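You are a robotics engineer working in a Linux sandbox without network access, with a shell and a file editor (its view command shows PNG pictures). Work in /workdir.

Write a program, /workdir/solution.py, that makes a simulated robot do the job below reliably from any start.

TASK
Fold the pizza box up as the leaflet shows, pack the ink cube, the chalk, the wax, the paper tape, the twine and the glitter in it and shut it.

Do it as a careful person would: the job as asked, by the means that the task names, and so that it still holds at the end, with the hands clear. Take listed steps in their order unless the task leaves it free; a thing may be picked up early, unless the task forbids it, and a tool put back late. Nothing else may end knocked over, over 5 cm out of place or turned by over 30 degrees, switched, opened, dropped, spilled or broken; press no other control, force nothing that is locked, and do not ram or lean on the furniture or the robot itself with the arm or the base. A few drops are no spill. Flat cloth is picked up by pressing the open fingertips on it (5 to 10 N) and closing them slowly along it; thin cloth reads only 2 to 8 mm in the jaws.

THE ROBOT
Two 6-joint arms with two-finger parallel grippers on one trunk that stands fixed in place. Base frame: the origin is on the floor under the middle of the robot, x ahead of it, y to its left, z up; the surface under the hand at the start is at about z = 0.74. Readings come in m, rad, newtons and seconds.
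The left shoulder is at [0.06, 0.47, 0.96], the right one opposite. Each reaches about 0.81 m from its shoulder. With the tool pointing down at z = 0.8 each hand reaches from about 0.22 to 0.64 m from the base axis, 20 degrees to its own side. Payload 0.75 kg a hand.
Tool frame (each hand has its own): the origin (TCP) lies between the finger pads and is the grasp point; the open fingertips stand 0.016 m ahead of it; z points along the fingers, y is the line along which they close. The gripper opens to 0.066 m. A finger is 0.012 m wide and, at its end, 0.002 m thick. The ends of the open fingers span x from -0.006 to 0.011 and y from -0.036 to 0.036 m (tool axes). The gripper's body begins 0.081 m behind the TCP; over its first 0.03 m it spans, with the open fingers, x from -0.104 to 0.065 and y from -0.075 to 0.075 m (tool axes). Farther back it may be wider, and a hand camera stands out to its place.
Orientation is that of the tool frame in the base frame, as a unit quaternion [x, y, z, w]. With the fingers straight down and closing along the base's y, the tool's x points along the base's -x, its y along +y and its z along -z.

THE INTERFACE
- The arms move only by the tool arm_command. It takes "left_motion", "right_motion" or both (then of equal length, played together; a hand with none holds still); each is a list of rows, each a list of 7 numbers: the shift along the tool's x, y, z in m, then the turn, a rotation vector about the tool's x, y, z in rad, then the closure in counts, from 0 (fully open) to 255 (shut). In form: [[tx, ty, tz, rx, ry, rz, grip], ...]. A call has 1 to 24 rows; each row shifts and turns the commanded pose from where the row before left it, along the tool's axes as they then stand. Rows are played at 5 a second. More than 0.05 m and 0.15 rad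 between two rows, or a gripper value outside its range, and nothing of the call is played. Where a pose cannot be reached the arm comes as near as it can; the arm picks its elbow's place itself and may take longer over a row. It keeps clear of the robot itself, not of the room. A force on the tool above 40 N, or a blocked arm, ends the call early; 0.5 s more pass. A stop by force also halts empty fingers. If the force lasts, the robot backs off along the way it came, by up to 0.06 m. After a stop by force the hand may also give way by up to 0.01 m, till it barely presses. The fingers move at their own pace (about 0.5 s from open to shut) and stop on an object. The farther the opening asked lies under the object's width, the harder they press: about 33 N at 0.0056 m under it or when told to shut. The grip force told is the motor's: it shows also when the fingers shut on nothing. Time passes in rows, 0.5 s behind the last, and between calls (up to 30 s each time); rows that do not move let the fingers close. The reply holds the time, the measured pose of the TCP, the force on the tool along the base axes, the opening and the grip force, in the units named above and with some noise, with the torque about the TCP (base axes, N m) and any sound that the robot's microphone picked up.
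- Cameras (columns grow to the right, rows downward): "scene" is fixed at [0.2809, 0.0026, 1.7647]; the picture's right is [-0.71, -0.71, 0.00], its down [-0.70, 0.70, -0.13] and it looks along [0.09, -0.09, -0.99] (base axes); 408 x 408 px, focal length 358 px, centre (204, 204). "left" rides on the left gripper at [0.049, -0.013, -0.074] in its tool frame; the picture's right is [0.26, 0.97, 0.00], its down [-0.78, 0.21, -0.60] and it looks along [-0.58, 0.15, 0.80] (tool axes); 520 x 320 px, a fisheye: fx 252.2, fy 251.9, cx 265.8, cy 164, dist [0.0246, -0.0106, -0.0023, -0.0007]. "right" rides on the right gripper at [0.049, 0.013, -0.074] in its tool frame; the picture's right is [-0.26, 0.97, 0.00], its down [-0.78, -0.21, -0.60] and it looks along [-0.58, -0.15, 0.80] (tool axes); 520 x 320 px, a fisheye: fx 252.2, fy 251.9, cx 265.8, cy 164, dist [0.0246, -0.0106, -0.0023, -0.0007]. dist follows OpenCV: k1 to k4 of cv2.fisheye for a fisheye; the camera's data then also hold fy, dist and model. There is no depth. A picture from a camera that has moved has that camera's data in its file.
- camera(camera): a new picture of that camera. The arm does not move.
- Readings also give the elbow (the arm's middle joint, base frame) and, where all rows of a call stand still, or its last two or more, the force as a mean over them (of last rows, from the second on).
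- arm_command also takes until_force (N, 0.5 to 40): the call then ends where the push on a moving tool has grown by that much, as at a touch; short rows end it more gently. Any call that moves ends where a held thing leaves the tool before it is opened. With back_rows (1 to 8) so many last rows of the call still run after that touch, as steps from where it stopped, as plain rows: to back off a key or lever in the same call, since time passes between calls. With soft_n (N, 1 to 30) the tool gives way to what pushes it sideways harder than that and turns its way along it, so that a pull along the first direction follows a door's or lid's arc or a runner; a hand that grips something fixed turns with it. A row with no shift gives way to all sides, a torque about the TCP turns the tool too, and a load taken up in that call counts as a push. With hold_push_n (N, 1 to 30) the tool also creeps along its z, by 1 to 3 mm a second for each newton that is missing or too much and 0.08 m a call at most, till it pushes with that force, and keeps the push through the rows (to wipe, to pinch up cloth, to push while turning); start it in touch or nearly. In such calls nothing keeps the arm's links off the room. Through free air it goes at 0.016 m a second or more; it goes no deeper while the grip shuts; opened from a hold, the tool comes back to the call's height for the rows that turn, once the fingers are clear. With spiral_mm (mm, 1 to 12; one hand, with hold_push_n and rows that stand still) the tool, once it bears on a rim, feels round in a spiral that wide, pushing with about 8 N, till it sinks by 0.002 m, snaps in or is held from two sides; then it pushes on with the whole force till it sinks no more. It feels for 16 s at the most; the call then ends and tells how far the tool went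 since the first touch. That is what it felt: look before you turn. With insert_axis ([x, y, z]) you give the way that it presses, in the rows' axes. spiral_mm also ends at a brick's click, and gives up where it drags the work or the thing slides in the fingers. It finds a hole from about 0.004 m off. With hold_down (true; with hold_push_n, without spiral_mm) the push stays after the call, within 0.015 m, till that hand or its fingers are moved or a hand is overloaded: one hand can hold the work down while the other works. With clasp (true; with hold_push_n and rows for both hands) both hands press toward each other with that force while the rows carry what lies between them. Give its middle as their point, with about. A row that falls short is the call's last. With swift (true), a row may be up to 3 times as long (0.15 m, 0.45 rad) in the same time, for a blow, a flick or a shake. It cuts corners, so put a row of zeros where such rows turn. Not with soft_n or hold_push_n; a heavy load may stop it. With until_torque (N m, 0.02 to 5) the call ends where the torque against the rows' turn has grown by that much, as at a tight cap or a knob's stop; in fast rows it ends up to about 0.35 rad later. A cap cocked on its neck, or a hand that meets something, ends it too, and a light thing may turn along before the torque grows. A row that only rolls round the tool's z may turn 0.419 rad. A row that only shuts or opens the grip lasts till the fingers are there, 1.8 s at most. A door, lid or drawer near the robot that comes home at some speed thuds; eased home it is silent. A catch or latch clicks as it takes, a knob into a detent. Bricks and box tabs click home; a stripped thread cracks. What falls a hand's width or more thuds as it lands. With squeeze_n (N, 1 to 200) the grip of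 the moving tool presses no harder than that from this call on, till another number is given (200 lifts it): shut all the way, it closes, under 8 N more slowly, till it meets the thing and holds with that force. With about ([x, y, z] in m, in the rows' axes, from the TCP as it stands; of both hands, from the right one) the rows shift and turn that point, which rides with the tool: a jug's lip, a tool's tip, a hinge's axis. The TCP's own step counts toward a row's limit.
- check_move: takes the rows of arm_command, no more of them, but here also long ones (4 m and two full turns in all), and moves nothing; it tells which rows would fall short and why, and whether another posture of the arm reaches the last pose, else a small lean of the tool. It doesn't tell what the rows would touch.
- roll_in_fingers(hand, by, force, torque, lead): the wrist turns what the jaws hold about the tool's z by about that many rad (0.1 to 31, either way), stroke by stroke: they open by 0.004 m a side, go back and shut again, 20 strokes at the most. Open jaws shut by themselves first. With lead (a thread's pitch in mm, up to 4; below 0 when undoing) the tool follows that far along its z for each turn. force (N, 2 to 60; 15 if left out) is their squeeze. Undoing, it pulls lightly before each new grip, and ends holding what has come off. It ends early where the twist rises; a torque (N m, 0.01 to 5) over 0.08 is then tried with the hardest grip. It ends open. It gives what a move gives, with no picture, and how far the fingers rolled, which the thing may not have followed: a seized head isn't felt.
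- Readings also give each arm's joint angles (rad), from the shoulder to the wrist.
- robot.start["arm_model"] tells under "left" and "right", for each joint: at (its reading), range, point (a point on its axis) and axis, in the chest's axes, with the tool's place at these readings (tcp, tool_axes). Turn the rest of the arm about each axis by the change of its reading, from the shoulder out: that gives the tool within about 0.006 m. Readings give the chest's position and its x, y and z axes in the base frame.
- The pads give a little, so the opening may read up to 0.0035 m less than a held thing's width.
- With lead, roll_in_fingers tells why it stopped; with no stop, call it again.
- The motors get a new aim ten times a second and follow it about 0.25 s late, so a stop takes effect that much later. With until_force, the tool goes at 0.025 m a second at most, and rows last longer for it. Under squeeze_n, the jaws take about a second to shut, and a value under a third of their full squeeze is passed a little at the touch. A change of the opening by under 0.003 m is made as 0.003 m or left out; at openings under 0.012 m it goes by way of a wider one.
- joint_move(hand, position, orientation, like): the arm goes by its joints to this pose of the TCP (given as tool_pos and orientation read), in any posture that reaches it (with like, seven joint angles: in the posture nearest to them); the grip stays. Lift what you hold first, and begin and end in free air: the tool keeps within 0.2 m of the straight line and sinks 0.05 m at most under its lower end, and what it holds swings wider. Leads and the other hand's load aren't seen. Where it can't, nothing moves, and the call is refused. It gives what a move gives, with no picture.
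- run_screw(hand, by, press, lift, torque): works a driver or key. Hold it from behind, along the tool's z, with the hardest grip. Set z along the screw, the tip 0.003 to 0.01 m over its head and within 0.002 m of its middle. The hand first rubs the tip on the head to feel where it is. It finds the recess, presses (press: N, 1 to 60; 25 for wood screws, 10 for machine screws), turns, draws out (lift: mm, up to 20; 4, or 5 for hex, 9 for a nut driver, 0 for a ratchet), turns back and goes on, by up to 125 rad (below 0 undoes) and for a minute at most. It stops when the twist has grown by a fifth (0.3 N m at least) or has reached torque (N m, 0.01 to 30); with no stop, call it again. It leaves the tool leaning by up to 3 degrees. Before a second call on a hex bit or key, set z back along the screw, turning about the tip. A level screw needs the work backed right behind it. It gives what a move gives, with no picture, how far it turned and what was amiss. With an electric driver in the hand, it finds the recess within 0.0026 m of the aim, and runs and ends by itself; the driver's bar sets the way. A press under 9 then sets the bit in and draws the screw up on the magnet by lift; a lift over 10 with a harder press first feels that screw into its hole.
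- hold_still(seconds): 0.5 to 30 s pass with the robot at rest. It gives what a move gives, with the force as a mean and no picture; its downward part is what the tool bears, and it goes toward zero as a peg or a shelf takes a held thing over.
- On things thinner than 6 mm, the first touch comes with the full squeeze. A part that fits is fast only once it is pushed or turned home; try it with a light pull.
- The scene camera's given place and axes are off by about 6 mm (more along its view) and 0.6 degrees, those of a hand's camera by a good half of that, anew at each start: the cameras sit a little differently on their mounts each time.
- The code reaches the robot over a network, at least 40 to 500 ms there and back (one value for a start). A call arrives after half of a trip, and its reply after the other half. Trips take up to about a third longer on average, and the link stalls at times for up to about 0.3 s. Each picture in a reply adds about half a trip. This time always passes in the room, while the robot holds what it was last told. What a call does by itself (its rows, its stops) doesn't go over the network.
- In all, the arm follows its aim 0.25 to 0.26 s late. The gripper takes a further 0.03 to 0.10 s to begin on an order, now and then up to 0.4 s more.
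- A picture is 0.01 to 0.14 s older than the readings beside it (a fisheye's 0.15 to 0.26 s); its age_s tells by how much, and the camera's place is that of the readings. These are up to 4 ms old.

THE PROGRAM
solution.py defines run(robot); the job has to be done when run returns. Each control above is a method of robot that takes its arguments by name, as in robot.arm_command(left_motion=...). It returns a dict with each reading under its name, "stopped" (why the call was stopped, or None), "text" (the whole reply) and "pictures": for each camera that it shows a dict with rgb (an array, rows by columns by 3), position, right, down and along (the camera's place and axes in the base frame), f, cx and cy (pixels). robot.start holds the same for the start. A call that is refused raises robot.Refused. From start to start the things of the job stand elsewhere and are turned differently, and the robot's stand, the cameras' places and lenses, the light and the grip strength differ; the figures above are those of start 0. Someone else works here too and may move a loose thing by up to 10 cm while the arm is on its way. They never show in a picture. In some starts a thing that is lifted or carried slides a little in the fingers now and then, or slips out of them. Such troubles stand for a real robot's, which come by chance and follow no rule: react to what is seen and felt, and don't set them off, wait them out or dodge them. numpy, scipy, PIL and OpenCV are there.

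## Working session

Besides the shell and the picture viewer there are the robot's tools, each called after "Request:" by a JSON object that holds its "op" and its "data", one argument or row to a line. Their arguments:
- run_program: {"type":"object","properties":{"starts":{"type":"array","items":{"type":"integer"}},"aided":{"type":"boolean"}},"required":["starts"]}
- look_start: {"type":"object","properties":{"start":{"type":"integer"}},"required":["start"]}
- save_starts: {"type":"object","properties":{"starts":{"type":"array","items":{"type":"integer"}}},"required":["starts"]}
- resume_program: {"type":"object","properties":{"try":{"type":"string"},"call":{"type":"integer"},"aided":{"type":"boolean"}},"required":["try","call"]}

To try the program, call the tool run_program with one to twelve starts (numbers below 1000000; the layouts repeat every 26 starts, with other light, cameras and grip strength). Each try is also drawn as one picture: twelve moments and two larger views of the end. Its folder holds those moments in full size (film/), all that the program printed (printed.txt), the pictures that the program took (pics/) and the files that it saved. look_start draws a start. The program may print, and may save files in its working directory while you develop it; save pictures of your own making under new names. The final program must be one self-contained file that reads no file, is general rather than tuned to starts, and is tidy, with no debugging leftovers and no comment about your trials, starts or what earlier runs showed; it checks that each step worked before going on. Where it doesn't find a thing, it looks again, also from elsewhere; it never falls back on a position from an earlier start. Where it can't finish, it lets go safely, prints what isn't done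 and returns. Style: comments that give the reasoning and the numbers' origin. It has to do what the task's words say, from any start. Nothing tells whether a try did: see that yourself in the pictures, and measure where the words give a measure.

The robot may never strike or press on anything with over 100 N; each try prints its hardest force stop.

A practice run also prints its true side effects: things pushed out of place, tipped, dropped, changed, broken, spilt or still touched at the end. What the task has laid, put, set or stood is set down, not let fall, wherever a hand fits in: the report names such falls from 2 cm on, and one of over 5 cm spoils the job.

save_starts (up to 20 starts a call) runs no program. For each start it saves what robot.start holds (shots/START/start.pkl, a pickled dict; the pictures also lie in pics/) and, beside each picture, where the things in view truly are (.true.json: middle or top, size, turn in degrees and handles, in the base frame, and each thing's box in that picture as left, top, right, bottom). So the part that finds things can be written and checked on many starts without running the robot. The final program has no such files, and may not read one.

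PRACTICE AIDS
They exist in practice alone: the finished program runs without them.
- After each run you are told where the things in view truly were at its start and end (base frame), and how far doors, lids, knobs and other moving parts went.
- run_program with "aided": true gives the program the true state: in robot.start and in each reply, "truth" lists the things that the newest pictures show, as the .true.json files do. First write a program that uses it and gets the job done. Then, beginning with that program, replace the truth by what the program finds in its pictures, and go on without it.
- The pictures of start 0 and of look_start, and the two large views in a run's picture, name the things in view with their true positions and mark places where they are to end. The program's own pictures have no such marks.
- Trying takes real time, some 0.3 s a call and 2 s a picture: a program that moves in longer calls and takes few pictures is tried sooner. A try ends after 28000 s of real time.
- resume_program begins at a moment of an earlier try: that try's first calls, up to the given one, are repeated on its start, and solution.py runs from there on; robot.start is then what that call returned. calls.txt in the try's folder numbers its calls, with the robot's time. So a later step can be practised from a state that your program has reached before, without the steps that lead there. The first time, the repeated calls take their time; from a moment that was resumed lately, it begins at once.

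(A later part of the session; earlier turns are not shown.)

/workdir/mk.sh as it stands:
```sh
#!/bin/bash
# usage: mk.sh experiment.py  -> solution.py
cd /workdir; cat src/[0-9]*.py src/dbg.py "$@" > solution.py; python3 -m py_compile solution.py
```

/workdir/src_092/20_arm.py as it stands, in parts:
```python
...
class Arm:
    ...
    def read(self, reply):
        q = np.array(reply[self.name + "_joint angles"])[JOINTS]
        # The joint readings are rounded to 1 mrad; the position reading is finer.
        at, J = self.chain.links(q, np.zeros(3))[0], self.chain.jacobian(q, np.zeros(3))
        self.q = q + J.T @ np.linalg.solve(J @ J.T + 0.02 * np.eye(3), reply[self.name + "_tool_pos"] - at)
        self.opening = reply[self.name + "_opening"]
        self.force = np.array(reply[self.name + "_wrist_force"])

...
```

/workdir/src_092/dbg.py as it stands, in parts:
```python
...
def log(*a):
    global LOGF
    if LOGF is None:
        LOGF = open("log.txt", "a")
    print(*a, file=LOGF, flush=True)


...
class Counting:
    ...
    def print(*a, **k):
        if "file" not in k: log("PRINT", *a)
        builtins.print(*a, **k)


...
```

```bash
cd /workdir && cat lifts.py; cat > t35.py <<'E'
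import re,glob
rows=[]
for f in sorted(glob.glob('runs/09[0-2]_*/log.txt')+glob.glob('runs/08[6-9]_*/log.txt')):
    L=open(f).read().split('\n'); c=[]
    for i,l in enumerate(L):
        m=re.search(r'catch_edge (\w) \[(.*?)\] lag \[(.*?)\] F \[(.*?)\]',l)
        if m: c.append([float(x) for g in m.groups()[1:] for x in g.split()])
        if ' plan ' in l: name=l.split()[2]; sw=re.search(r'sw=(\S+)',l)[1]; c=[]
        if ' lifted ' in l and len(c)>=2:
            key={'side+':'s\\+','side-':'s-','wing+':'w\\+','wing-':'w-','flap':'flap','front':'top'}[name]
            t=re.search(r'\b'+key+r'=(-?\d+)',l)
            rows.append((c[-2][8],c[-2][5],c[-2][2],c[-1][2],sw,name,l.split()[2],'LOST' in l,t and t[1],f[5:-8]))
for r in sorted(rows): print(*r)
E
python3 t35.py | awk '{print}' | head -40; python3 t35.py | wc -l;  python3 t35.py | awk '$9=="None" || $9<4'
```

```text
import sys,re,glob
for p in sys.argv[1:]:
  for f in sorted(glob.glob(f'runs/{p}/log.txt')):
    name=None; seq=[]
    for l in open(f):
        m=re.match(r"\[(\d+)\] plan (\S+)( ear.)? (\S+) \S+ st=(\S+) sw=(\S+) flip=(\S+)",l)
        if m: name=m.group(2); plan=m.groups()[3:]; seq=[]
        m=re.match(r" +\[(\d+)\] lift_edge (.) \[ *(\S+) +(\S+) +(\S+) *\] lag",l)
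        if m:
            key={'side+':'s\\+','side-':'s-','wing+':'w\\+','wing-':'w-','flap':'flap','front':'top'}[name]
            a=re.search(r" "+key+r"=(-?\d+)",l.split('|')[1]); seq.append(a.group(1) if a else '0'); n=m.group(1)
        if ' lifted ' in l or ('WITHDRAW' in l and seq):
            print(f.split('/')[1][4:],n,name,*plan,'|',' '.join(seq),'|',l.split(']',1)[1].strip()[:22]); seq=[]
-5.0 -1.0 5.0 6.0 -30 flap 25 False 11 092_start13
-4.0 -0.0 5.0 6.0 -30 flap 22 False 8 092_start14
-4.0 -0.0 6.0 6.0 -30 flap 25 False None 092_start13
-4.0 0.0 6.0 8.0 -30 flap 23 False 8 090_start12
-4.0 0.0 7.0 6.0 -30 flap 24 False 9 092_start17
-4.0 0.0 7.0 7.0 -30 flap 26 False 10 092_start4
-3.0 0.0 6.0 6.0 30 flap 23 False 5 090_start19
-3.0 -0.0 6.0 6.0 30 flap 23 False 6 090_start3
-3.0 0.0 7.0 7.0 30 flap 26 False 6 092_start10
-3.0 1.0 7.0 7.0 30 flap 22 False 6 092_start6
-3.0 1.0 7.0 7.0 30 flap 24 False 5 090_start7
-2.0 -1.0 5.0 6.0 30 flap 25 False 6 090_start23
-2.0 -0.0 6.0 7.0 -30 flap 24 False 5 090_start1
-2.0 0.0 7.0 7.0 -30 flap 24 False 7 092_start11
-2.0 0.0 7.0 7.0 -30 flap 25 False 6 092_start8
-2.0 1.0 7.0 7.0 30 flap 24 False 6 090_start5
-1.0 1.0 7.0 7.0 30 flap 22 False 6 092_start16
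4.0 -0.0 3.0 4.0 0 front 25 False None 090_start23
4.0 1.0 6.0 5.0 -15 wing+ 18 True 33 092_start4
5.0 -0.0 3.0 3.0 0 wing+ 19 True 38 090_start12
5.0 0.0 4.0 4.0 0 wing- 19 True 34 090_start5
5.0 1.0 5.0 5.0 -15 wing+ 16 True 29 090_start5
6.0 -1.0 3.0 3.0 0 wing+ 14 True 34 092_start13
6.0 -0.0 3.0 4.0 0 wing+ 22 False 8 092_start11
6.0 0.0 7.0 7.0 -30 wing+ 20 True 27 092_start6
7.0 1.0 7.0 7.0 30 wing- 21 True 28 092_start17
8.0 -1.0 2.0 3.0 0 side- 26 False 9 090_start19
8.0 -1.0 4.0 6.0 -15 wing+ 27 False 22 090_start7
8.0 0.0 4.0 4.0 0 wing+ 23 False 8 092_start17
8.0 1.0 7.0 7.0 30 wing- 32 False 19 092_start11
9.0 -1.0 5.0 5.0 30 wing- 23 False 10 092_start14
9.0 -0.0 3.0 4.0 0 front 28 False 12 090_start12
9.0 -0.0 3.0 4.0 0 front 30 False 10 092_start17
9.0 -0.0 3.0 4.0 0 side- 25 False 9 090_start1
9.0 -0.0 3.0 5.0 0 front 30 False 23 090_start23
9.0 0.0 4.0 4.0 0 side+ 18 True 27 092_start6
9.0 0.0 4.0 4.0 0 side+ 27 False 10 092_start11
9.0 -0.0 4.0 6.0 -15 front 28 False 9 092_start13
9.0 0.0 5.0 5.0 15 side- 28 False 7 092_start13
9.0 -0.0 5.0 6.0 -15 front 25 True 8 092_start11
109
-4.0 -0.0 6.0 6.0 -30 flap 25 False None 092_start13
4.0 -0.0 3.0 4.0 0 front 25 False None 090_start23
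9.0 1.0 7.0 7.0 -30 front 29 False 2 092_start14
10.0 -1.0 3.0 5.0 0 front 22 True None 092_start13
10.0 -0.0 5.0 5.0 -15 front 25 False 2 090_start5
11.0 0.0 3.0 5.0 0 front 29 False 2 092_start10
11.0 -0.0 6.0 6.0 30 front 26 False 2 090_start19
```

```bash
cd /workdir && export OMP_NUM_THREADS=1 OPENBLAS_NUM_THREADS=1; ./mk.sh; (python3 fake.py 8 14 > f_a.txt 2>&1 &  python3 fake.py 0 21 > f_b.txt 2>&1; wait); cat f_a.txt f_b.txt | cut -c1-200 | tail -70
```

```text
 8 [327 49 -9] s-R0.7 [327 4 7] s+L1.3 fe-R0.9 [327 34 -1] be-R0.9 [357 34 -1] fe+L0.8 be+L1.0 [342 -41 55 b30] frontR0.4 [402 -26 23 b45] frontR1.0 [312 34 -1] w-R0.8 w+L2.1 [282 49 7] flapL1.2 [342 
14 [348 47 8] s+L0.6 [348 62 0] s-R1.3 fe+L0.8 be+L1.1 fe-R0.8 [333 2 8] be-R1.0 [438 92 -8] frontR1.3 [423 2 8] frontR0.9 [303 2 8] w+L0.9 w-R1.3 [273 77 0] flapL1.1 [348 47 0] backL1.2 [333 2 8] bac
 0 [360 -14 -4] s-R0.6 s+L1.6 fe-R0.9 be-R0.8 fe+L0.8 be+L1.2 [390 1 -12] frontL1.0 [390 16 -20] frontL1.0 [285 -29 -4] w-R0.8 w+L1.1 flapR1.4 [345 -14 -4] backL1.2 backR0.8 inL2/0 chL5/15 waL1/0 paR0
21 [372 -40 -19] s-R0.8 [402 5 -3] s+L1.5 fe-R1.0 be-R1.2 fe+L0.8 [372 5 -3] be+L1.1 [387 5 -43] frontL1.2 frontL0.8 [282 5 -3] w-R0.8 [282 -70 5] w+L1.0 [282 -55 -3] flapR1.1 [342 5 5] backR1.0 backL
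```

```bash
cd /workdir && cat src/85_pack.py
```

```text
# ---------------------------------------------------------------- packing

# Six places on the floor (mm) that leave a finger's room between the things and to the walls.
SLOTS = list(product((-22, 34), (-50, 0, 50)))
Errand = namedtuple("Errand", "arm grasp via place slot")


def grasps(thing, seen):
    """Ways (price, aim) to take a thing by its sides. The tool leans only about the line of the jaws, so that the pads
    lie flat on it. The tips stay 3 mm over what it stands on, and the jaws leave it 4 mm a side."""
    if thing.width:
        jaws = [(seen.yaw + a, thing.width if a % 180 else thing.length) for a in range(0, 360, 90)]
    else:
        jaws = [(a, thing.length) for a in range(0, 360, 30)]
    options = []
    for (yaw, size), lean in product(jaws, (0, -15, 15, -30, 30)):
        R = about(toward(yaw), lean) @ attitude(0, 0, yaw - 90)
        depth = (thing.height / 2 - 3) * MM - TIP_HALF * abs(R[2, 0])
        tip = seen.foot + UP * thing.height / 2 * MM - R[:, 2] * depth / R[2, 2]
        options.append((abs(lean) / 150 + (size - (thing.width or size)) / 40, Aim(tip, R, (size + 8) * MM)))
    return options


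class Packer(Folder):

    SURE = 0.72                          # in a hand's picture true sightings score 0.8 (in glare 0.65), false ones 0.6
    CARRY = 0.048                        # a thing's underside over the table: 7 mm over the side walls, and no more

    def make_room(self):
        """Midway between the arms, where they can shut the box, they can also fill it. It is best slid while empty."""
        self.let_go()
        with suppress(NoRoom):
            self.arrange(self.lid_strokes(), centred=True)

    def on_ground(self, point):
        """The point on the table, a board or the box's floor that lies under this one."""
        on_board = any(cv2.pointPolygonTest(np.float32(corners[:, :2]), tuple(point[:2]), False) > 0 for corners in self.boards)
        in_box = depth_in("floor", self.box.local(point)) > 0
        return np.array([*point[:2], TABLE_Z + (CARD if in_box else BOARD[2] if on_board else 0)])

    def sight(self, view, colours, thing, near, radius):
        """Look for a thing around a point in a hand's picture, and tell whether it is there. Right at the point less
        evidence will do."""
        taken = [seen.foot for other, seen in self.things.items() if other is not thing and seen.score > 0]
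        there, around = (find_thing(view, colours, thing, self.on_ground(near), reach, taken) for reach in (0.015, radius))
        if self.on_ground(around.foot)[2] != around.foot[2]:
            around = find_thing(view, colours, thing, self.on_ground(around.foot), 0.03, taken)
        seen = max(there._replace(score=there.score + 0.15), around, key=lambda sighting: sighting.score)
        if seen.score > self.SURE:
            self.note(thing, seen)
        return seen.score > self.SURE

    def glance(self, arm):
        picture, colours = self.shoot(arm.name)
        return self.estimate.view(arm.name, picture), colours

    def seek(self, thing):
        """Find a thing from near by: where it was, in the box, on the boards, and all over the table."""
        table = [np.array([x, y, TABLE_Z]) for x in (0.28, 0.48) for y in (0.2, -0.2, 0.38, -0.38)]
        for place in [self.things[thing].foot, self.box.origin] + [corners.mean(0) for corners in self.boards] + table:
            arm = self.nearest_arm(place)
            with suppress(Failed):
                self.turn_to(arm, self.on_ground(place), 0.12)
                if self.sight(*self.glance(arm), thing, place, 0.16):
                    return
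        raise Failed("it is not to be found")

    def free_slots(self, thing):
        taken = [self.box.local(seen.foot)[:2] for other, seen in self.things.items() if other is not thing]
        return [slot for slot in SLOTS if all(np.linalg.norm(place - slot) > 40 for place in taken)]

    def carried(self, grasp, via, place, foot):
        """The corners of the way on which a thing, taken where its underside is at `foot`, gets over its place."""
        start = raised(grasp, TABLE_Z + self.CARRY - foot[2])
        end = raised(place, self.CARRY - CARD)
        return [start] + [Aim(np.r_[point[:2], end.p[2]], end.R, end.width) for point in via] + [end]

    def errands(self, thing, arm, grasp):
        """Ways (price, errand) to bring a thing from this grasp to a free place. Each arm fills its own side first,
        and the one that is nearer to the box leaves the near places to the other."""
        box, seen = self.box, self.things[thing]
        beside = box.at(-10, np.copysign(135, box.local(seen.foot)[1]), 0)
        turns_tried = wrap(box.yaw - seen.yaw, 90) + np.arange(-135, 136, 15)
        for slot, degrees, via in product(self.free_slots(thing), turns_tried, ([], [beside])):
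            R = about(UP, degrees)
            place = Aim(box.at(*slot, 3) + R @ (grasp.p - seen.foot), R @ grasp.R, grasp.width)
            askew = abs(wrap(seen.yaw + degrees - box.yaw, 90)) if thing.width else 0
            selfish = (slot[0] < 0) * np.clip(10 * arm.side * box.origin[1], 0, 0.3)
            yield ((50 - slot[1] * arm.side) / 100 + selfish + abs(degrees) / 600 + askew / 100 + 0.1 * len(via),
                   Errand(arm, grasp, via, place, slot))

    def plan_errand(self, thing):
        """The cost of the roomiest way to bring a thing into the box, and that errand; or None."""
        foot, best = self.things[thing].foot, (2 * NO_ROOM, None)
        walls = [name for name in NAMES if name not in carried_by("back")]
        around = self.clutter(thing) + [Obstacle(self.box.standing(walls), 0.006, -0.001),
                                        Obstacle(self.box.standing(carried_by("back")), 0.025, 0.004)]

        def cost(errand, limit):
            way = through(self.carried(errand.grasp, errand.via, errand.place, foot), 0.04)
            return crowding(errand.arm, [errand.grasp] + way + [errand.place], around, limit)

        for arm in self.arms:
            for price, grasp in cheapest(grasps(thing, self.things[thing]),
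                                         lambda aim, limit: crowding(arm, [raised(aim, 0.06), aim], around, limit), 10):
                for more, errand in cheapest(self.errands(thing, arm, grasp), cost, 1, min(NO_ROOM, best[0] - price)):
                    best = (price + more, errand)
        return best

    def make_way(self, thing):
        """Slide the box to where a thing can be brought into it. What is most often in the way is the open lid."""
        box, foot = self.box, self.things[thing].foot
        lid = corners_of(box.standing(carried_by("back")))

        def cost(move):
            with self.estimate.supposing(move):
                return self.plan_errand(thing)[0]

        slide = self.best_slide(lambda moves: -4 * np.linalg.norm(slid(lid, box, moves)[..., :2] - foot[:2], axis=-1).min(1).clip(0, 0.2),
                                cost, 2 * NO_ROOM)
        if slide is None:
            raise NoRoom("no hand can bring it into the box")
        self.slide(slide)

    def hover(self, thing):
        """Bring a hand over a thing, till a last look finds it where the grasp was planned. Gives the errand."""
        for _ in range(5):
            planned, (_, errand) = self.things[thing], self.plan_errand(thing)
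            if errand is None:
                self.make_way(thing)
                continue
            self.park(self.hands.other(errand.arm))
            self.travel(errand.arm, backed(errand.grasp, 0.06)._replace(width=OPEN))
            if not self.sight(*self.glance(errand.arm), thing, planned.foot, 0.12):
                self.seek(thing)
                continue
            seen = self.things[thing]
            turned = wrap(seen.yaw - planned.yaw, 90 if thing.width == thing.length else 180)
            if np.linalg.norm(seen.foot - planned.foot) < 0.012 and abs(turned) < 12:
                R = about(UP, turned)
                return errand._replace(grasp=errand.grasp._replace(p=seen.foot + R @ (errand.grasp.p - planned.foot), R=R @ errand.grasp.R))
        raise Failed("it is never where it was just seen")

    def pick(self, thing, errand):
        hands, arm, grasp = self.hands, errand.arm, errand.grasp
        others = self.obstacles(self.box, but=thing)
        _, (wide,) = roomiest(arm, [(-more * 10, [grasp._replace(width=grasp.width + more)]) for more in (0.02, 0.01, 0)], others, np.inf)
        hands.follow({arm: through([arm.goal, backed(wide, 0.025)], 0.012) + line(backed(wide, 0.025), wide, 0.005)}, rest=1)
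        if arm.now.p[2] - wide.p[2] > 0.008:
            raise Failed("a finger has landed on it")
        hands.follow({arm: [grasp._replace(width=0.0)]}, rest=5, squeeze_n=12)       # N; the things weigh a few grams
        if abs(arm.opening + 0.009 - grasp.width) > 0.007:
            raise Failed("the fingers did not get it")

    def set_down(self, arm, place):
        """Lower what the hand holds till it stands, whether or not it has slid in the fingers, and let go."""
        touch = raised(place._replace(width=0.0), -0.002)
        self.hands.follow({arm: line(arm.goal, raised(touch, 0.012), 0.012) + line(raised(touch, 0.012), touch, 0.003)}, rest=1)
        self.hands.follow({arm: [touch._replace(width=arm.opening + 0.008)]}, rest=2)
        self.hands.move(arm, backed(arm.goal, 0.02), raised(backed(arm.goal, 0.02), 0.03), step=0.008, squeeze_n=200)
        self.hands.move(arm, raised(arm.goal._replace(width=OPEN), 0.01), rest=2)

    def pack(self, thing):
        self.let_go()
        errand = self.hover(thing)
        hands, arm, box, seen = self.hands, errand.arm, self.box, self.things[thing]
        self.pick(thing, errand)
        way = [aim._replace(width=0.0) for aim in self.carried(errand.grasp, errand.via, errand.place, seen.foot)]
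        held = errand.grasp.p - seen.foot
        try:
            hands.follow({arm: line(arm.goal, way[0], 0.01) + through(way, 0.02)}, rest=1)
            self.estimate.drift(arm)
            self.estimate.loosen(0.002, 1)
            if not self.look(arm):
                raise Failed("the box is not to be made out")
            self.set_down(arm, box.carry([errand.place], self.box)[0])
        except (Failed, hands.robot.Refused):
            if arm.opening > 0.01:
                self.set_down(arm, arm.now._replace(p=self.on_ground(arm.now.p) + UP * held[2]))
            raise
        finally:
            self.note(thing, seen._replace(foot=self.on_ground(arm.now.p), score=0))
        self.estimate.loosen(0.002, 1)
        self.look(arm)
        if not self.sight(*self.glance(arm), thing, self.box.at(*errand.slot, 3), 0.05):
            self.seek(thing)

    def take_stock(self):
        """Before the lid hides them, see that each thing is still where it belongs; one that is not is packed again."""
        arm = self.nearest_arm(self.box.origin)
        self.turn_to(arm, self.box.origin, 0.12)
        self.look(arm)
        view, colours = self.glance(arm)
        for thing in THINGS:
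            if not self.sight(view, colours, thing, self.things[thing].foot, 0.02):
                self.seek(thing)
        for thing in THINGS:
            if not self.packed(thing):
                self.pack(thing)
                raise Failed(f"the {thing.name} had to be put in its place again")
```

Request:
{"op": "run_program", "data": {
  "starts": [26,27,28,29,31,33,35,38,41,44],
  "aided": true
}}

```text
start 26: the program ran to its end; ended at 1238 s after 529 calls; force stops 0; side effects: none; picture: runs/093_start26/film.png
truly, at the start (base frame, m): pizza box middle [0.36, -0.014, 0.741], turned -94.0 degrees; ink cube middle [0.562, 0.249, 0.757], turned 103.0 degrees; pizza box inside top [0.361, -0.014, 0.743], turned -94.0 degrees; chalk middle [0.491, 0.226, 0.757], turned 108.0 degrees; wax middle [0.42, 0.203, 0.757], turned 113.0 degrees; paper tape middle [0.436, -0.245, 0.757], turned 116.0 degrees; twine middle [0.372, -0.283, 0.757], turned 121.0 degrees; glitter middle [0.307, -0.321, 0.757], turned 126.0 degrees; pizza box left side middle [0.366, 0.092, 0.741], turned to 0.0 degrees (shut 90.0, open 0.0); pizza box left front ear middle [0.277, 0.097, 0.741], turned to 0.0 degrees (shut 90.0, open 0.0); pizza box left back ear middle [0.454, 0.086, 0.741], turned to 0.0 degrees (shut 90.0, open 0.0); pizza box front wall middle [0.271, -0.008, 0.741], turned to -0.0 degrees (shut 90.0, open 0.0); pizza box wall top middle [0.248, -0.007, 0.741], turned to -0.0 degrees (shut 90.0, open 0.0); pizza box inner wall middle [0.226, -0.006, 0.741], turned to 0.0 degrees (shut 90.0, open 0.0); pizza box back wall middle [0.448, -0.02, 0.741], turned to -0.0 degrees (shut 90.0, open 0.0); pizza box right front ear middle [0.263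, -0.114, 0.741], turned to 0.0 degrees (shut 90.0, open 0.0)
truly, at the end (base frame, m): pizza box middle [0.333, -0.008, 0.741], turned -91.0 degrees; ink cube middle [0.313, 0.041, 0.752], turned 88.0 degrees; pizza box inside top [0.335, -0.008, 0.743], turned -91.0 degrees; wax middle [0.31, -0.005, 0.752], turned 88.0 degrees; paper tape middle [0.307, -0.057, 0.752], turned 113.0 degrees; twine middle [0.367, -0.058, 0.752], turned 134.0 degrees; glitter middle [0.364, -0.006, 0.752], turned 124.0 degrees; second narrow board middle [0.372, -0.283, 0.744], turned 121.0 degrees; first narrow board middle [0.49, 0.226, 0.744], turned 108.0 degrees
truly, parts that move: pizza box left side turns from 90 (shut) to 0 (open) degrees: 0 at the start, 0 to 143.5 on the way, 88.7 at the end; pizza box left front ear turns from 90 (shut) to 0 (open) degrees: 0 at the start, -20.9 to 151.5 on the way, 89.5 at the end; pizza box left back ear turns from 90 (shut) to 0 (open) degrees: 0 at the start, -20.9 to 150.8 on the way, 89.3 at the end; pizza box front wall turns from 90 (shut) to 0 (open) degrees: -0 at the start, -0 to 92.2 on the way, 89.3 at the end; pizza box wall top turns from 90 (shut) to 0 (open) degrees: -0 at the start, -0 to 85 on the way, 83.2 at the end; pizza box inner wall turns from 90 (shut) to 0 (open) degrees: 0 at the start, 0 to 124.1 on the way, 95.7 at the end; pizza box back wall turns from 90 (shut) to 0 (open) degrees: -0 at the start, -0.4 to 90.6 on the way, 86.9 at the end; pizza box right front ear turns from 90 (shut) to 0 (open) degrees: 0 at the start, -27.9 to 150.6 on the way, 89.5 at the end
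The box is folded, packed and shut.

start 27: the program ran to its end; ended at 1390 s after 571 calls; force stops 0; side effects: none; picture: runs/093_start27/film.png
truly, at the start (base frame, m): pizza box middle [0.375, 0.051, 0.741], turned -72.0 degrees; ink cube middle [0.593, 0.293, 0.757], turned 79.0 degrees; pizza box inside top [0.377, 0.051, 0.743], turned -72.0 degrees; chalk middle [0.518, 0.301, 0.757], turned 84.0 degrees; wax middle [0.443, 0.309, 0.757], turned 89.0 degrees; paper tape middle [0.57, -0.145, 0.757], turned 166.0 degrees; twine middle [0.558, -0.219, 0.757], turned 171.0 degrees; glitter middle [0.546, -0.293, 0.757], turned 176.0 degrees; pizza box right front ear middle [0.324, -0.078, 0.741], turned to 0.0 degrees (shut 90.0, open 0.0); pizza box left back ear middle [0.426, 0.179, 0.741], turned to 0.0 degrees (shut 90.0, open 0.0); pizza box right side middle [0.409, -0.05, 0.741], turned to 0.0 degrees (shut 90.0, open 0.0); pizza box left side middle [0.342, 0.152, 0.741], turned to 0.0 degrees (shut 90.0, open 0.0); pizza box front wall middle [0.291, 0.023, 0.741], turned to -0.0 degrees (shut 90.0, open 0.0); pizza box left lid wing middle [0.511, 0.198, 0.741], turned to 0.0 degrees (shut 90.0, open 0.0); pizza box wall top middle [0.269, 0.016, 0.741], turned to -0.0 degrees (shut 90.0, open 0.0); first narrow board middle [0.518, 0.301, 0.744], turned 84.0 degrees
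truly, at the end (base frame, m): pizza box middle [0.321, -0.012, 0.741], turned -81.0 degrees; pizza box inside top [0.323, -0.012, 0.743], turned -81.0 degrees; first narrow board middle [0.524, 0.3, 0.744], turned 84.0 degrees
truly, parts that move: pizza box right front ear turns from 90 (shut) to 0 (open) degrees: 0 at the start, -27 to 152.1 on the way, 89.5 at the end; pizza box left back ear turns from 90 (shut) to 0 (open) degrees: 0 at the start, -38.2 to 150.6 on the way, 89.3 at the end; pizza box right side turns from 90 (shut) to 0 (open) degrees: 0 at the start, 0 to 145.7 on the way, 90.5 at the end; pizza box left side turns from 90 (shut) to 0 (open) degrees: 0 at the start, 0 to 149.1 on the way, 89.7 at the end; pizza box front wall turns from 90 (shut) to 0 (open) degrees: -0 at the start, -0 to 91.9 on the way, 89.2 at the end; pizza box left lid wing turns from 90 (shut) to 0 (open) degrees: 0 at the start, 0 to 170.3 on the way, 96.6 at the end; pizza box wall top turns from 90 (shut) to 0 (open) degrees: -0 at the start, -0 to 96.7 on the way, 87.8 at the end; pizza box inner wall turns from 90 (shut) to 0 (open) degrees: 0 at the start, 0 to 112.1 on the way, 91.1 at the end
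The box is folded, packed and shut.

start 28: the program ran to its end; ended at 1500 s after 574 calls; force stops 0; side effects: none; picture: runs/093_start28/film.png
truly, at the start (base frame, m): pizza box middle [0.355, 0.036, 0.741], turned -97.0 degrees; ink cube middle [0.404, 0.263, 0.757], turned -72.0 degrees; pizza box inside top [0.356, 0.036, 0.743], turned -97.0 degrees; chalk middle [0.473, 0.292, 0.757], turned -67.0 degrees; wax middle [0.542, 0.321, 0.757], turned -62.0 degrees; paper tape middle [0.369, -0.174, 0.757], turned -164.0 degrees; twine middle [0.396, -0.244, 0.757], turned -159.0 degrees; glitter middle [0.424, -0.314, 0.757], turned -154.0 degrees; pizza box right side middle [0.341, -0.07, 0.741], turned to 0.0 degrees (shut 90.0, open 0.0); pizza box right front ear middle [0.252, -0.058, 0.741], turned to 0.0 degrees (shut 90.0, open 0.0); pizza box right back ear middle [0.429, -0.08, 0.741], turned to 0.0 degrees (shut 90.0, open 0.0); second narrow board middle [0.396, -0.244, 0.744], turned -159.0 degrees; pizza box left front ear middle [0.279, 0.152, 0.741], turned to 0.0 degrees (shut 90.0, open 0.0); pizza box left side middle [0.368, 0.141, 0.741], turned to 0.0 degrees (shut 90.0, open 0.0); pizza box front wall middle [0.266, 0.047, 0.741], turned to -0.0 degrees (shut 90.0, open 0.0); pizza box wall top middle [0.244, 0.05, 0.741], turned to -0.0 degrees (shut 90.0, open 0.0)
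truly, at the end (base frame, m): pizza box middle [0.335, 0.002, 0.741], turned -87.0 degrees; pizza box inside top [0.337, 0.002, 0.743], turned -87.0 degrees; first narrow board middle [0.472, 0.292, 0.744], turned -67.0 degrees; second narrow board middle [0.396, -0.244, 0.744], turned -159.0 degrees
truly, parts that move: pizza box right side turns from 90 (shut) to 0 (open) degrees: 0 at the start, 0 to 152.2 on the way, 89.7 at the end; pizza box right front ear turns from 90 (shut) to 0 (open) degrees: 0 at the start, -50.5 to 151.7 on the way, 89.5 at the end; pizza box right back ear turns from 90 (shut) to 0 (open) degrees: 0 at the start, -50.5 to 150.5 on the way, 89.5 at the end; pizza box left front ear turns from 90 (shut) to 0 (open) degrees: 0 at the start, -28.1 to 150.2 on the way, 89.5 at the end; pizza box left side turns from 90 (shut) to 0 (open) degrees: 0 at the start, 0 to 146.6 on the way, 89.7 at the end; pizza box front wall turns from 90 (shut) to 0 (open) degrees: -0 at the start, -0.1 to 91 on the way, 89.2 at the end; pizza box wall top turns from 90 (shut) to 0 (open) degrees: -0 at the start, -0 to 98.4 on the way, 91.5 at the end; pizza box right lid wing turns from 90 (shut) to 0 (open) degrees: 0 at the start, 0 to 165.9 on the way, 90.8 at the end
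pack the ink cube: the box is not to be made out
The box is folded, packed and shut.

start 29: the program ran to its end; ended at 1397 s after 556 calls; force stops 0; side effects: none; picture: runs/093_start29/film.png
truly, at the start (base frame, m): pizza box middle [0.345, -0.082, 0.741], turned -96.0 degrees; ink cube middle [0.398, 0.275, 0.757], turned -148.0 degrees; pizza box inside top [0.347, -0.082, 0.743], turned -96.0 degrees; chalk middle [0.444, 0.215, 0.757], turned -143.0 degrees; wax middle [0.49, 0.155, 0.757], turned -138.0 degrees; paper tape middle [0.49, -0.285, 0.757], turned 105.0 degrees; twine middle [0.42, -0.311, 0.757], turned 110.0 degrees; glitter middle [0.349, -0.337, 0.757], turned 115.0 degrees; pizza box left side middle [0.356, 0.024, 0.741], turned to 0.0 degrees (shut 90.0, open 0.0); pizza box right side middle [0.334, -0.187, 0.741], turned to 0.0 degrees (shut 90.0, open 0.0); pizza box left front ear middle [0.266, 0.033, 0.741], turned to 0.0 degrees (shut 90.0, open 0.0); pizza box right back ear middle [0.422, -0.196, 0.741], turned to 0.0 degrees (shut 90.0, open 0.0); second narrow board middle [0.42, -0.311, 0.744], turned 110.0 degrees; pizza box left back ear middle [0.443, 0.015, 0.741], turned to 0.0 degrees (shut 90.0, open 0.0); pizza box right front ear middle [0.245, -0.178, 0.741], turned to 0.0 degrees (shut 90.0, open 0.0); first narrow board middle [0.444, 0.215, 0.744], turned -143.0 degrees
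truly, at the end (base frame, m): pizza box middle [0.333, -0.006, 0.741], turned -94.0 degrees; ink cube middle [0.317, 0.044, 0.752], turned 175.0 degrees; pizza box inside top [0.335, -0.007, 0.743], turned -94.0 degrees; wax middle [0.314, -0.005, 0.752], turned -94.0 degrees; paper tape middle [0.307, -0.052, 0.752], turned 101.0 degrees; twine middle [0.366, -0.057, 0.752], turned 106.0 degrees; glitter middle [0.366, -0.008, 0.752], turned 114.0 degrees; second narrow board middle [0.419, -0.311, 0.744], turned 110.0 degrees; first narrow board middle [0.444, 0.215, 0.744], turned -143.0 degrees; yellow gift box middle [0.57, 0.718, 0.774], turned -81.0 degrees
truly, parts that move: pizza box left side turns from 90 (shut) to 0 (open) degrees: 0 at the start, 0 to 148.2 on the way, 88.8 at the end; pizza box right side turns from 90 (shut) to 0 (open) degrees: 0 at the start, 0 to 150.1 on the way, 89.7 at the end; pizza box left front ear turns from 90 (shut) to 0 (open) degrees: 0 at the start, -35 to 151.7 on the way, 89.5 at the end; pizza box right back ear turns from 90 (shut) to 0 (open) degrees: 0 at the start, -42.8 to 150.7 on the way, 89.4 at the end; pizza box left back ear turns from 90 (shut) to 0 (open) degrees: 0 at the start, -34.9 to 151.8 on the way, 89.3 at the end; pizza box right front ear turns from 90 (shut) to 0 (open) degrees: 0 at the start, -42.8 to 150.9 on the way, 89.5 at the end; pizza box back wall turns from 90 (shut) to 0 (open) degrees: -0 at the start, -0.4 to 90.6 on the way, 87 at the end; pizza box right lid wing turns from 90 (shut) to 0 (open) degrees: 0 at the start, 0 to 166.6 on the way, 95.3 at the end
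The box is folded, packed and shut.

start 31: the program ran to its end; ended at 1353 s after 562 calls; force stops 0; side effects: none; picture: runs/093_start31/film.png
truly, at the start (base frame, m): pizza box middle [0.363, -0.042, 0.741], turned -59.0 degrees; ink cube middle [0.357, 0.234, 0.757], turned -58.0 degrees; pizza box inside top [0.364, -0.041, 0.743], turned -59.0 degrees; chalk middle [0.417, 0.28, 0.757], turned -53.0 degrees; wax middle [0.476, 0.325, 0.757], turned -48.0 degrees; paper tape middle [0.494, -0.257, 0.757], turned 99.0 degrees; twine middle [0.421, -0.275, 0.757], turned 104.0 degrees; glitter middle [0.349, -0.293, 0.757], turned 109.0 degrees; pizza box front wall middle [0.287, -0.088, 0.741], turned to -0.0 degrees (shut 90.0, open 0.0); pizza box wall top middle [0.268, -0.1, 0.741], turned to -0.0 degrees (shut 90.0, open 0.0); pizza box right front ear middle [0.341, -0.179, 0.741], turned to 0.0 degrees (shut 90.0, open 0.0); pizza box inner wall middle [0.249, -0.112, 0.741], turned to 0.0 degrees (shut 90.0, open 0.0); pizza box right side middle [0.418, -0.133, 0.741], turned to 0.0 degrees (shut 90.0, open 0.0); pizza box left back ear middle [0.383, 0.094, 0.741], turned to 0.0 degrees (shut 90.0, open 0.0); pizza box left side middle [0.308, 0.049, 0.741], turned to 0.0 degrees (shut 90.0, open 0.0); pizza box left front ear middle [0.231, 0.001, 0.741], turned to 0.0 degrees (shut 90.0, open 0.0)
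truly, at the end (base frame, m): pizza box middle [0.322, 0.001, 0.741], turned -95.0 degrees; ink cube middle [0.303, 0.049, 0.752], turned -95.0 degrees; pizza box inside top [0.324, 0.001, 0.743], turned -95.0 degrees; chalk middle [0.358, 0.045, 0.752], turned -5.0 degrees; wax middle [0.297, 0.0, 0.752], turned -96.0 degrees; paper tape middle [0.295, -0.047, 0.752], turned 93.0 degrees; twine middle [0.353, -0.052, 0.752], turned 114.0 degrees; glitter middle [0.356, -0.003, 0.752], turned 103.0 degrees; first narrow board middle [0.416, 0.279, 0.744], turned -53.0 degrees; second narrow board middle [0.421, -0.275, 0.744], turned 104.0 degrees
truly, parts that move: pizza box front wall turns from 90 (shut) to 0 (open) degrees: -0 at the start, -0 to 91.3 on the way, 89.2 at the end; pizza box wall top turns from 90 (shut) to 0 (open) degrees: -0 at the start, -0 to 95 on the way, 87 at the end; pizza box right front ear turns from 90 (shut) to 0 (open) degrees: 0 at the start, -27.9 to 151.2 on the way, 89.5 at the end; pizza box inner wall turns from 90 (shut) to 0 (open) degrees: 0 at the start, 0 to 118.8 on the way, 91.9 at the end; pizza box right side turns from 90 (shut) to 0 (open) degrees: 0 at the start, 0 to 146.5 on the way, 88.7 at the end; pizza box left back ear turns from 90 (shut) to 0 (open) degrees: 0 at the start, -27.5 to 152.2 on the way, 89.3 at the end; pizza box left side turns from 90 (shut) to 0 (open) degrees: 0 at the start, 0 to 145.9 on the way, 89.7 at the end; pizza box left front ear turns from 90 (shut) to 0 (open) degrees: 0 at the start, -27.6 to 150.7 on the way, 89.5 at the end
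The box is folded, packed and shut.

start 33: the program ran to its end; ended at 1322 s after 565 calls; force stops 0; side effects: none; picture: runs/093_start33/film.png
truly, at the start (base frame, m): pizza box middle [0.312, -0.066, 0.741], turned -53.0 degrees; ink cube middle [0.336, 0.292, 0.757], turned 167.0 degrees; pizza box inside top [0.313, -0.065, 0.743], turned -53.0 degrees; chalk middle [0.326, 0.217, 0.757], turned 172.0 degrees; wax middle [0.316, 0.143, 0.757], turned 177.0 degrees; paper tape middle [0.32, -0.401, 0.757], turned -37.0 degrees; twine middle [0.36, -0.337, 0.757], turned -32.0 degrees; glitter middle [0.4, -0.274, 0.757], turned -27.0 degrees; pizza box left back ear middle [0.319, 0.072, 0.741], turned to 0.0 degrees (shut 90.0, open 0.0); pizza box left lid wing middle [0.394, 0.116, 0.741], turned to 0.0 degrees (shut 90.0, open 0.0); pizza box back wall middle [0.383, -0.012, 0.741], turned to -0.0 degrees (shut 90.0, open 0.0); pizza box lid middle [0.45, 0.038, 0.741], turned to 0.0 degrees (shut 90.0, open 0.0); pizza box left side middle [0.248, 0.019, 0.741], turned to 0.0 degrees (shut 90.0, open 0.0); first narrow board middle [0.326, 0.217, 0.744], turned 172.0 degrees; pizza box lid flap middle [0.513, 0.085, 0.741], turned to 0.0 degrees (shut 90.0, open 0.0); pizza box right lid wing middle [0.51, -0.038, 0.741], turned to 0.0 degrees (shut 90.0, open 0.0)
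truly, at the end (base frame, m): pizza box middle [0.341, -0.015, 0.741], turned -94.0 degrees; ink cube middle [0.322, 0.036, 0.752], turned 178.0 degrees; pizza box inside top [0.343, -0.016, 0.743], turned -94.0 degrees; wax middle [0.322, -0.015, 0.752], turned 175.0 degrees; paper tape middle [0.317, -0.063, 0.752], turned -41.0 degrees; twine middle [0.376, -0.018, 0.752], turned -32.0 degrees; glitter middle [0.375, -0.062, 0.752], turned -29.0 degrees; second narrow board middle [0.362, -0.335, 0.744], turned -32.0 degrees; first narrow board middle [0.326, 0.217, 0.744], turned 172.0 degrees; yellow gift box middle [0.57, 0.718, 0.774], turned -81.0 degrees; pizza box right side middle [0.336, -0.102, 0.761], turned to 89.7 degrees (shut 90.0, open 0.0)
truly, parts that move: pizza box left back ear turns from 90 (shut) to 0 (open) degrees: 0 at the start, -30.8 to 151.7 on the way, 89.2 at the end; pizza box left lid wing turns from 90 (shut) to 0 (open) degrees: 0 at the start, 0 to 161.9 on the way, 90.4 at the end; pizza box back wall turns from 90 (shut) to 0 (open) degrees: -0 at the start, -0.3 to 90.4 on the way, 86.9 at the end; pizza box lid turns from 90 (shut) to 0 (open) degrees: 0 at the start, -0.3 to 96.1 on the way, 96 at the end; pizza box left side turns from 90 (shut) to 0 (open) degrees: 0 at the start, 0 to 147.2 on the way, 89.6 at the end; pizza box lid flap turns from 90 (shut) to 0 (open) degrees: 0 at the start, 0 to 107.7 on the way, 83.4 at the end; pizza box right lid wing turns from 90 (shut) to 0 (open) degrees: 0 at the start, 0 to 168.7 on the way, 94.9 at the end; pizza box right front ear turns from 90 (shut) to 0 (open) degrees: 0 at the start, -24.8 to 149.6 on the way, 89.5 at the end
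The box is folded, packed and shut.

start 35: the program ran to its end; ended at 1407 s after 563 calls; force stops 0; side effects: none; picture: runs/093_start35/film.png
truly, at the start (base frame, m): pizza box middle [0.313, 0.031, 0.741], turned -120.0 degrees; ink cube middle [0.334, 0.274, 0.757], turned -105.0 degrees; pizza box inside top [0.315, 0.03, 0.743], turned -120.0 degrees; chalk middle [0.407, 0.261, 0.757], turned -100.0 degrees; wax middle [0.481, 0.248, 0.757], turned -95.0 degrees; paper tape middle [0.536, -0.322, 0.757], turned 49.0 degrees; twine middle [0.475, -0.278, 0.757], turned 54.0 degrees; glitter middle [0.414, -0.234, 0.757], turned 59.0 degrees; first narrow board middle [0.407, 0.261, 0.744], turned -100.0 degrees; pizza box left side middle [0.366, 0.124, 0.741], turned to 0.0 degrees (shut 90.0, open 0.0); pizza box left front ear middle [0.288, 0.168, 0.741], turned to 0.0 degrees (shut 90.0, open 0.0); pizza box left back ear middle [0.442, 0.08, 0.741], turned to 0.0 degrees (shut 90.0, open 0.0); pizza box front wall middle [0.236, 0.075, 0.741], turned to -0.0 degrees (shut 90.0, open 0.0); pizza box wall top middle [0.216, 0.086, 0.741], turned to -0.0 degrees (shut 90.0, open 0.0); pizza box inner wall middle [0.197, 0.097, 0.741], turned to 0.0 degrees (shut 90.0, open 0.0); pizza box back wall middle [0.391, -0.013, 0.741], turned to -0.0 degrees (shut 90.0, open 0.0)
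truly, at the end (base frame, m): pizza box middle [0.34, -0.005, 0.741], turned -95.0 degrees; ink cube middle [0.321, 0.045, 0.752], turned -96.0 degrees; pizza box inside top [0.342, -0.005, 0.743], turned -95.0 degrees; wax middle [0.318, -0.004, 0.752], turned -95.0 degrees; paper tape middle [0.31, -0.053, 0.752], turned 43.0 degrees; twine middle [0.372, -0.057, 0.752], turned 66.0 degrees; glitter middle [0.373, -0.005, 0.752], turned 84.0 degrees; first narrow board middle [0.407, 0.261, 0.744], turned -100.0 degrees; second narrow board middle [0.475, -0.278, 0.744], turned 54.0 degrees
truly, parts that move: pizza box left side turns from 90 (shut) to 0 (open) degrees: 0 at the start, 0 to 152.9 on the way, 89.7 at the end; pizza box left front ear turns from 90 (shut) to 0 (open) degrees: 0 at the start, -53 to 151.2 on the way, 89.5 at the end; pizza box left back ear turns from 90 (shut) to 0 (open) degrees: 0 at the start, -52.9 to 150.9 on the way, 89.3 at the end; pizza box front wall turns from 90 (shut) to 0 (open) degrees: -0 at the start, -0.1 to 90.9 on the way, 89.2 at the end; pizza box wall top turns from 90 (shut) to 0 (open) degrees: -0 at the start, -0 to 98 on the way, 86 at the end; pizza box inner wall turns from 90 (shut) to 0 (open) degrees: 0 at the start, -1.4 to 115.5 on the way, 92.9 at the end; pizza box back wall turns from 90 (shut) to 0 (open) degrees: -0 at the start, -0.3 to 90.6 on the way, 86.9 at the end; pizza box right back ear turns from 90 (shut) to 0 (open) degrees: 0 at the start, -29.1 to 150.4 on the way, 89.3 at the end
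The box is folded, packed and shut.

start 38: the program ran to its end; ended at 1268 s after 571 calls; force stops 0; side effects: none; picture: runs/093_start38/film.png
truly, at the start (base frame, m): pizza box middle [0.36, 0.059, 0.741], turned -97.0 degrees; ink cube middle [0.402, 0.259, 0.757], turned 39.0 degrees; pizza box inside top [0.362, 0.059, 0.743], turned -97.0 degrees; chalk middle [0.351, 0.313, 0.757], turned 44.0 degrees; wax middle [0.299, 0.367, 0.757], turned 49.0 degrees; paper tape middle [0.5, -0.153, 0.757], turned -177.0 degrees; twine middle [0.51, -0.227, 0.757], turned -172.0 degrees; glitter middle [0.52, -0.301, 0.757], turned -167.0 degrees; pizza box left side middle [0.373, 0.164, 0.741], turned to 0.0 degrees (shut 90.0, open 0.0); pizza box left back ear middle [0.46, 0.153, 0.741], turned to 0.0 degrees (shut 90.0, open 0.0); first narrow board middle [0.351, 0.313, 0.744], turned 44.0 degrees; pizza box left front ear middle [0.284, 0.175, 0.741], turned to 0.0 degrees (shut 90.0, open 0.0); pizza box right side middle [0.348, -0.047, 0.741], turned to 0.0 degrees (shut 90.0, open 0.0); pizza box left lid wing middle [0.545, 0.134, 0.741], turned to 0.0 degrees (shut 90.0, open 0.0); pizza box right back ear middle [0.435, -0.057, 0.741], turned to 0.0 degrees (shut 90.0, open 0.0); pizza box right front ear middle [0.258, -0.036, 0.741], turned to 0.0 degrees (shut 90.0, open 0.0)
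truly, at the end (base frame, m): pizza box middle [0.319, -0.001, 0.741], turned -85.0 degrees; pizza box inside top [0.321, -0.001, 0.743], turned -85.0 degrees; first narrow board middle [0.351, 0.312, 0.744], turned 43.0 degrees; second narrow board middle [0.51, -0.227, 0.744], turned -172.0 degrees
truly, parts that move: pizza box left side turns from 90 (shut) to 0 (open) degrees: 0 at the start, 0 to 145 on the way, 89.7 at the end; pizza box left back ear turns from 90 (shut) to 0 (open) degrees: 0 at the start, -24.8 to 151.6 on the way, 85 at the end; pizza box left front ear turns from 90 (shut) to 0 (open) degrees: 0 at the start, -24.9 to 150.3 on the way, 89.5 at the end; pizza box right side turns from 90 (shut) to 0 (open) degrees: 0 at the start, 0 to 146.5 on the way, 91.6 at the end; pizza box left lid wing turns from 90 (shut) to 0 (open) degrees: 0 at the start, 0 to 168.4 on the way, 90.3 at the end; pizza box right back ear turns from 90 (shut) to 0 (open) degrees: 0 at the start, -27.9 to 151.5 on the way, 89.4 at the end; pizza box right front ear turns from 90 (shut) to 0 (open) degrees: 0 at the start, -28 to 151.3 on the way, 89.5 at the end; pizza box back wall turns from 90 (shut) to 0 (open) degrees: -0 at the start, -0.5 to 90.6 on the way, 86.9 at the end
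The box is folded, packed and shut.

start 41: the program ran to its end; ended at 1096 s after 477 calls; force stops 5, the hardest at 40 N; side effects: none; picture: runs/093_start41/film.png
truly, at the start (base frame, m): pizza box middle [0.378, -0.116, 0.741], turned -109.0 degrees; ink cube middle [0.296, 0.113, 0.757], turned -100.0 degrees; pizza box inside top [0.38, -0.117, 0.743], turned -109.0 degrees; chalk middle [0.371, 0.106, 0.757], turned -95.0 degrees; wax middle [0.446, 0.099, 0.757], turned -90.0 degrees; paper tape middle [0.352, -0.314, 0.757], turned -128.0 degrees; twine middle [0.415, -0.355, 0.757], turned -123.0 degrees; glitter middle [0.478, -0.396, 0.757], turned -118.0 degrees; first narrow board middle [0.371, 0.106, 0.744], turned -95.0 degrees; pizza box left front ear middle [0.328, 0.014, 0.741], turned to 0.0 degrees (shut 90.0, open 0.0); pizza box left side middle [0.413, -0.016, 0.741], turned to 0.0 degrees (shut 90.0, open 0.0); pizza box front wall middle [0.294, -0.087, 0.741], turned to -0.0 degrees (shut 90.0, open 0.0); pizza box wall top middle [0.273, -0.079, 0.741], turned to -0.0 degrees (shut 90.0, open 0.0); second narrow board middle [0.415, -0.355, 0.744], turned -123.0 degrees; pizza box inner wall middle [0.252, -0.072, 0.741], turned to 0.0 degrees (shut 90.0, open 0.0); pizza box right side middle [0.343, -0.216, 0.741], turned to 0.0 degrees (shut 90.0, open 0.0)
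truly, at the end (base frame, m): pizza box middle [0.412, -0.097, 0.741], turned -104.0 degrees; ink cube middle [0.296, 0.113, 0.757], turned -100.0 degrees; pizza box inside top [0.413, -0.097, 0.743], turned -104.0 degrees; chalk middle [0.371, 0.106, 0.757], turned -95.0 degrees; wax middle [0.446, 0.099, 0.757], turned -90.0 degrees; paper tape middle [0.352, -0.314, 0.757], turned -128.0 degrees; twine middle [0.415, -0.355, 0.757], turned -123.0 degrees; glitter middle [0.478, -0.396, 0.757], turned -118.0 degrees; second narrow board middle [0.415, -0.355, 0.744], turned -123.0 degrees; yellow gift box middle [0.57, 0.668, 0.774], turned -81.0 degrees; pizza box right side middle [0.39, -0.183, 0.761], turned to 81.4 degrees (shut 90.0, open 0.0); pizza box right front ear middle [0.33, -0.144, 0.764], turned to 84.8 degrees (shut 90.0, open 0.0); pizza box right back ear middle [0.462, -0.178, 0.764], turned to 83.7 degrees (shut 90.0, open 0.0)
truly, parts that move: pizza box left front ear turns from 90 (shut) to 0 (open) degrees: 0 at the start, -28.4 to 151.2 on the way, 84.9 at the end; pizza box left side turns from 90 (shut) to 0 (open) degrees: 0 at the start, 0 to 146.7 on the way, 81.6 at the end; pizza box front wall turns from 90 (shut) to 0 (open) degrees: -0 at the start, -0 to 102.5 on the way, 58.8 at the end; pizza box wall top turns from 90 (shut) to 0 (open) degrees: -0 at the start, -0 to 53.9 on the way, 17.7 at the end; pizza box inner wall turns from 90 (shut) to 0 (open) degrees: 0 at the start, 0 to 104.6 on the way, 41.7 at the end; pizza box right side turns from 90 (shut) to 0 (open) degrees: 0 at the start, 0 to 146.5 on the way, 81.4 at the end; pizza box right back ear turns from 90 (shut) to 0 (open) degrees: 0 at the start, -27.9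 to 150.1 on the way, 83.7 at the end; pizza box right front ear turns from 90 (shut) to 0 (open) degrees: 0 at the start, -27.9 to 150.5 on the way, 84.8 at the end
roll the front wall over and lock it: the right hand does not make out the box
roll the front wall over and lock it: stopped in row 5 (left hand): the force on the tool passed its limit at 40 N (the readings are from after the stop)
roll the front wall over and lock it: stopped in row 3 (right hand): the force on the tool passed its limit at 40 N (the readings are from after the stop)
roll the front wall over and lock it: stopped in row 3 (right hand): the force on the tool passed its limit at 40 N (the readings are from after the stop)
roll the front wall over and lock it: stopped in row 3 (right hand): the force on the tool passed its limit at 40 N (the readings are from after the stop)
roll the front wall over and lock it: stopped in row 4 (left hand): the force on the tool passed its limit at 40 N (the readings are from after the stop)
Not done: roll the front wall over and lock it; fold the left wing up; fold the right wing up; fold the lid's flap up; raise the back wall; make room for the lid; pack the ink cube; pack the chalk; pack the wax; pack the paper tape; pack the twine; pack the glitter; see that all is in the box; shut the lid

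start 44: the program ran to its end; ended at 1846 s after 739 calls; force stops 2, the hardest at 40 N; side effects: none; picture: runs/093_start44/film.png
truly, at the start (base frame, m): pizza box middle [0.369, -0.066, 0.741], turned -106.0 degrees; ink cube middle [0.56, 0.133, 0.757], turned 88.0 degrees; pizza box inside top [0.371, -0.067, 0.743], turned -106.0 degrees; chalk middle [0.485, 0.129, 0.757], turned 93.0 degrees; wax middle [0.411, 0.125, 0.757], turned 98.0 degrees; paper tape middle [0.528, -0.403, 0.757], turned 74.0 degrees; twine middle [0.454, -0.389, 0.757], turned 79.0 degrees; glitter middle [0.38, -0.375, 0.757], turned 84.0 degrees; pizza box left front ear middle [0.312, 0.061, 0.741], turned to 0.0 degrees (shut 90.0, open 0.0); pizza box left side middle [0.399, 0.036, 0.741], turned to 0.0 degrees (shut 90.0, open 0.0); pizza box front wall middle [0.284, -0.042, 0.741], turned to -0.0 degrees (shut 90.0, open 0.0); pizza box wall top middle [0.262, -0.035, 0.741], turned to -0.0 degrees (shut 90.0, open 0.0); pizza box inner wall middle [0.24, -0.029, 0.741], turned to 0.0 degrees (shut 90.0, open 0.0); pizza box left back ear middle [0.483, 0.011, 0.741], turned to 0.0 degrees (shut 90.0, open 0.0); first narrow board middle [0.485, 0.129, 0.744], turned 93.0 degrees; pizza box back wall middle [0.455, -0.091, 0.741], turned to -0.0 degrees (shut 90.0, open 0.0)
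truly, at the end (base frame, m): pizza box middle [0.311, -0.012, 0.741], turned -89.0 degrees; pizza box inside top [0.312, -0.012, 0.743], turned -89.0 degrees; chalk middle [0.289, 0.039, 0.752], turned 91.0 degrees; wax middle [0.288, -0.009, 0.752], turned 91.0 degrees; paper tape middle [0.286, -0.062, 0.752], turned 90.0 degrees; twine middle [0.345, -0.062, 0.752], turned 94.0 degrees; second narrow board middle [0.454, -0.389, 0.744], turned 79.0 degrees
truly, parts that move: pizza box left front ear turns from 90 (shut) to 0 (open) degrees: 0 at the start, -27.4 to 151.5 on the way, 89.5 at the end; pizza box left side turns from 90 (shut) to 0 (open) degrees: 0 at the start, 0 to 145.8 on the way, 88.5 at the end; pizza box front wall turns from 90 (shut) to 0 (open) degrees: -0 at the start, -0 to 92.2 on the way, 89.3 at the end; pizza box wall top turns from 90 (shut) to 0 (open) degrees: -0 at the start, -0 to 84.4 on the way, 82.9 at the end; pizza box inner wall turns from 90 (shut) to 0 (open) degrees: 0 at the start, 0 to 121.4 on the way, 96 at the end; pizza box left back ear turns from 90 (shut) to 0 (open) degrees: 0 at the start, -11.2 to 151.1 on the way, 89.3 at the end; pizza box back wall turns from 90 (shut) to 0 (open) degrees: -0 at the start, -0.4 to 90.6 on the way, 86.9 at the end; pizza box right back ear turns from 90 (shut) to 0 (open) degrees: 0 at the start, -29.2 to 151.8 on the way, 89.4 at the end
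roll the front wall over and lock it: not as it should be yet
roll the front wall over and lock it: stopped in row 4 (left hand): the force on the tool passed its limit at 40 N (the readings are from after the stop)
roll the front wall over and lock it: stopped in row 2 (right hand): the force on the tool passed its limit at 40 N (the readings are from after the stop)
The box is folded, packed and shut.
```

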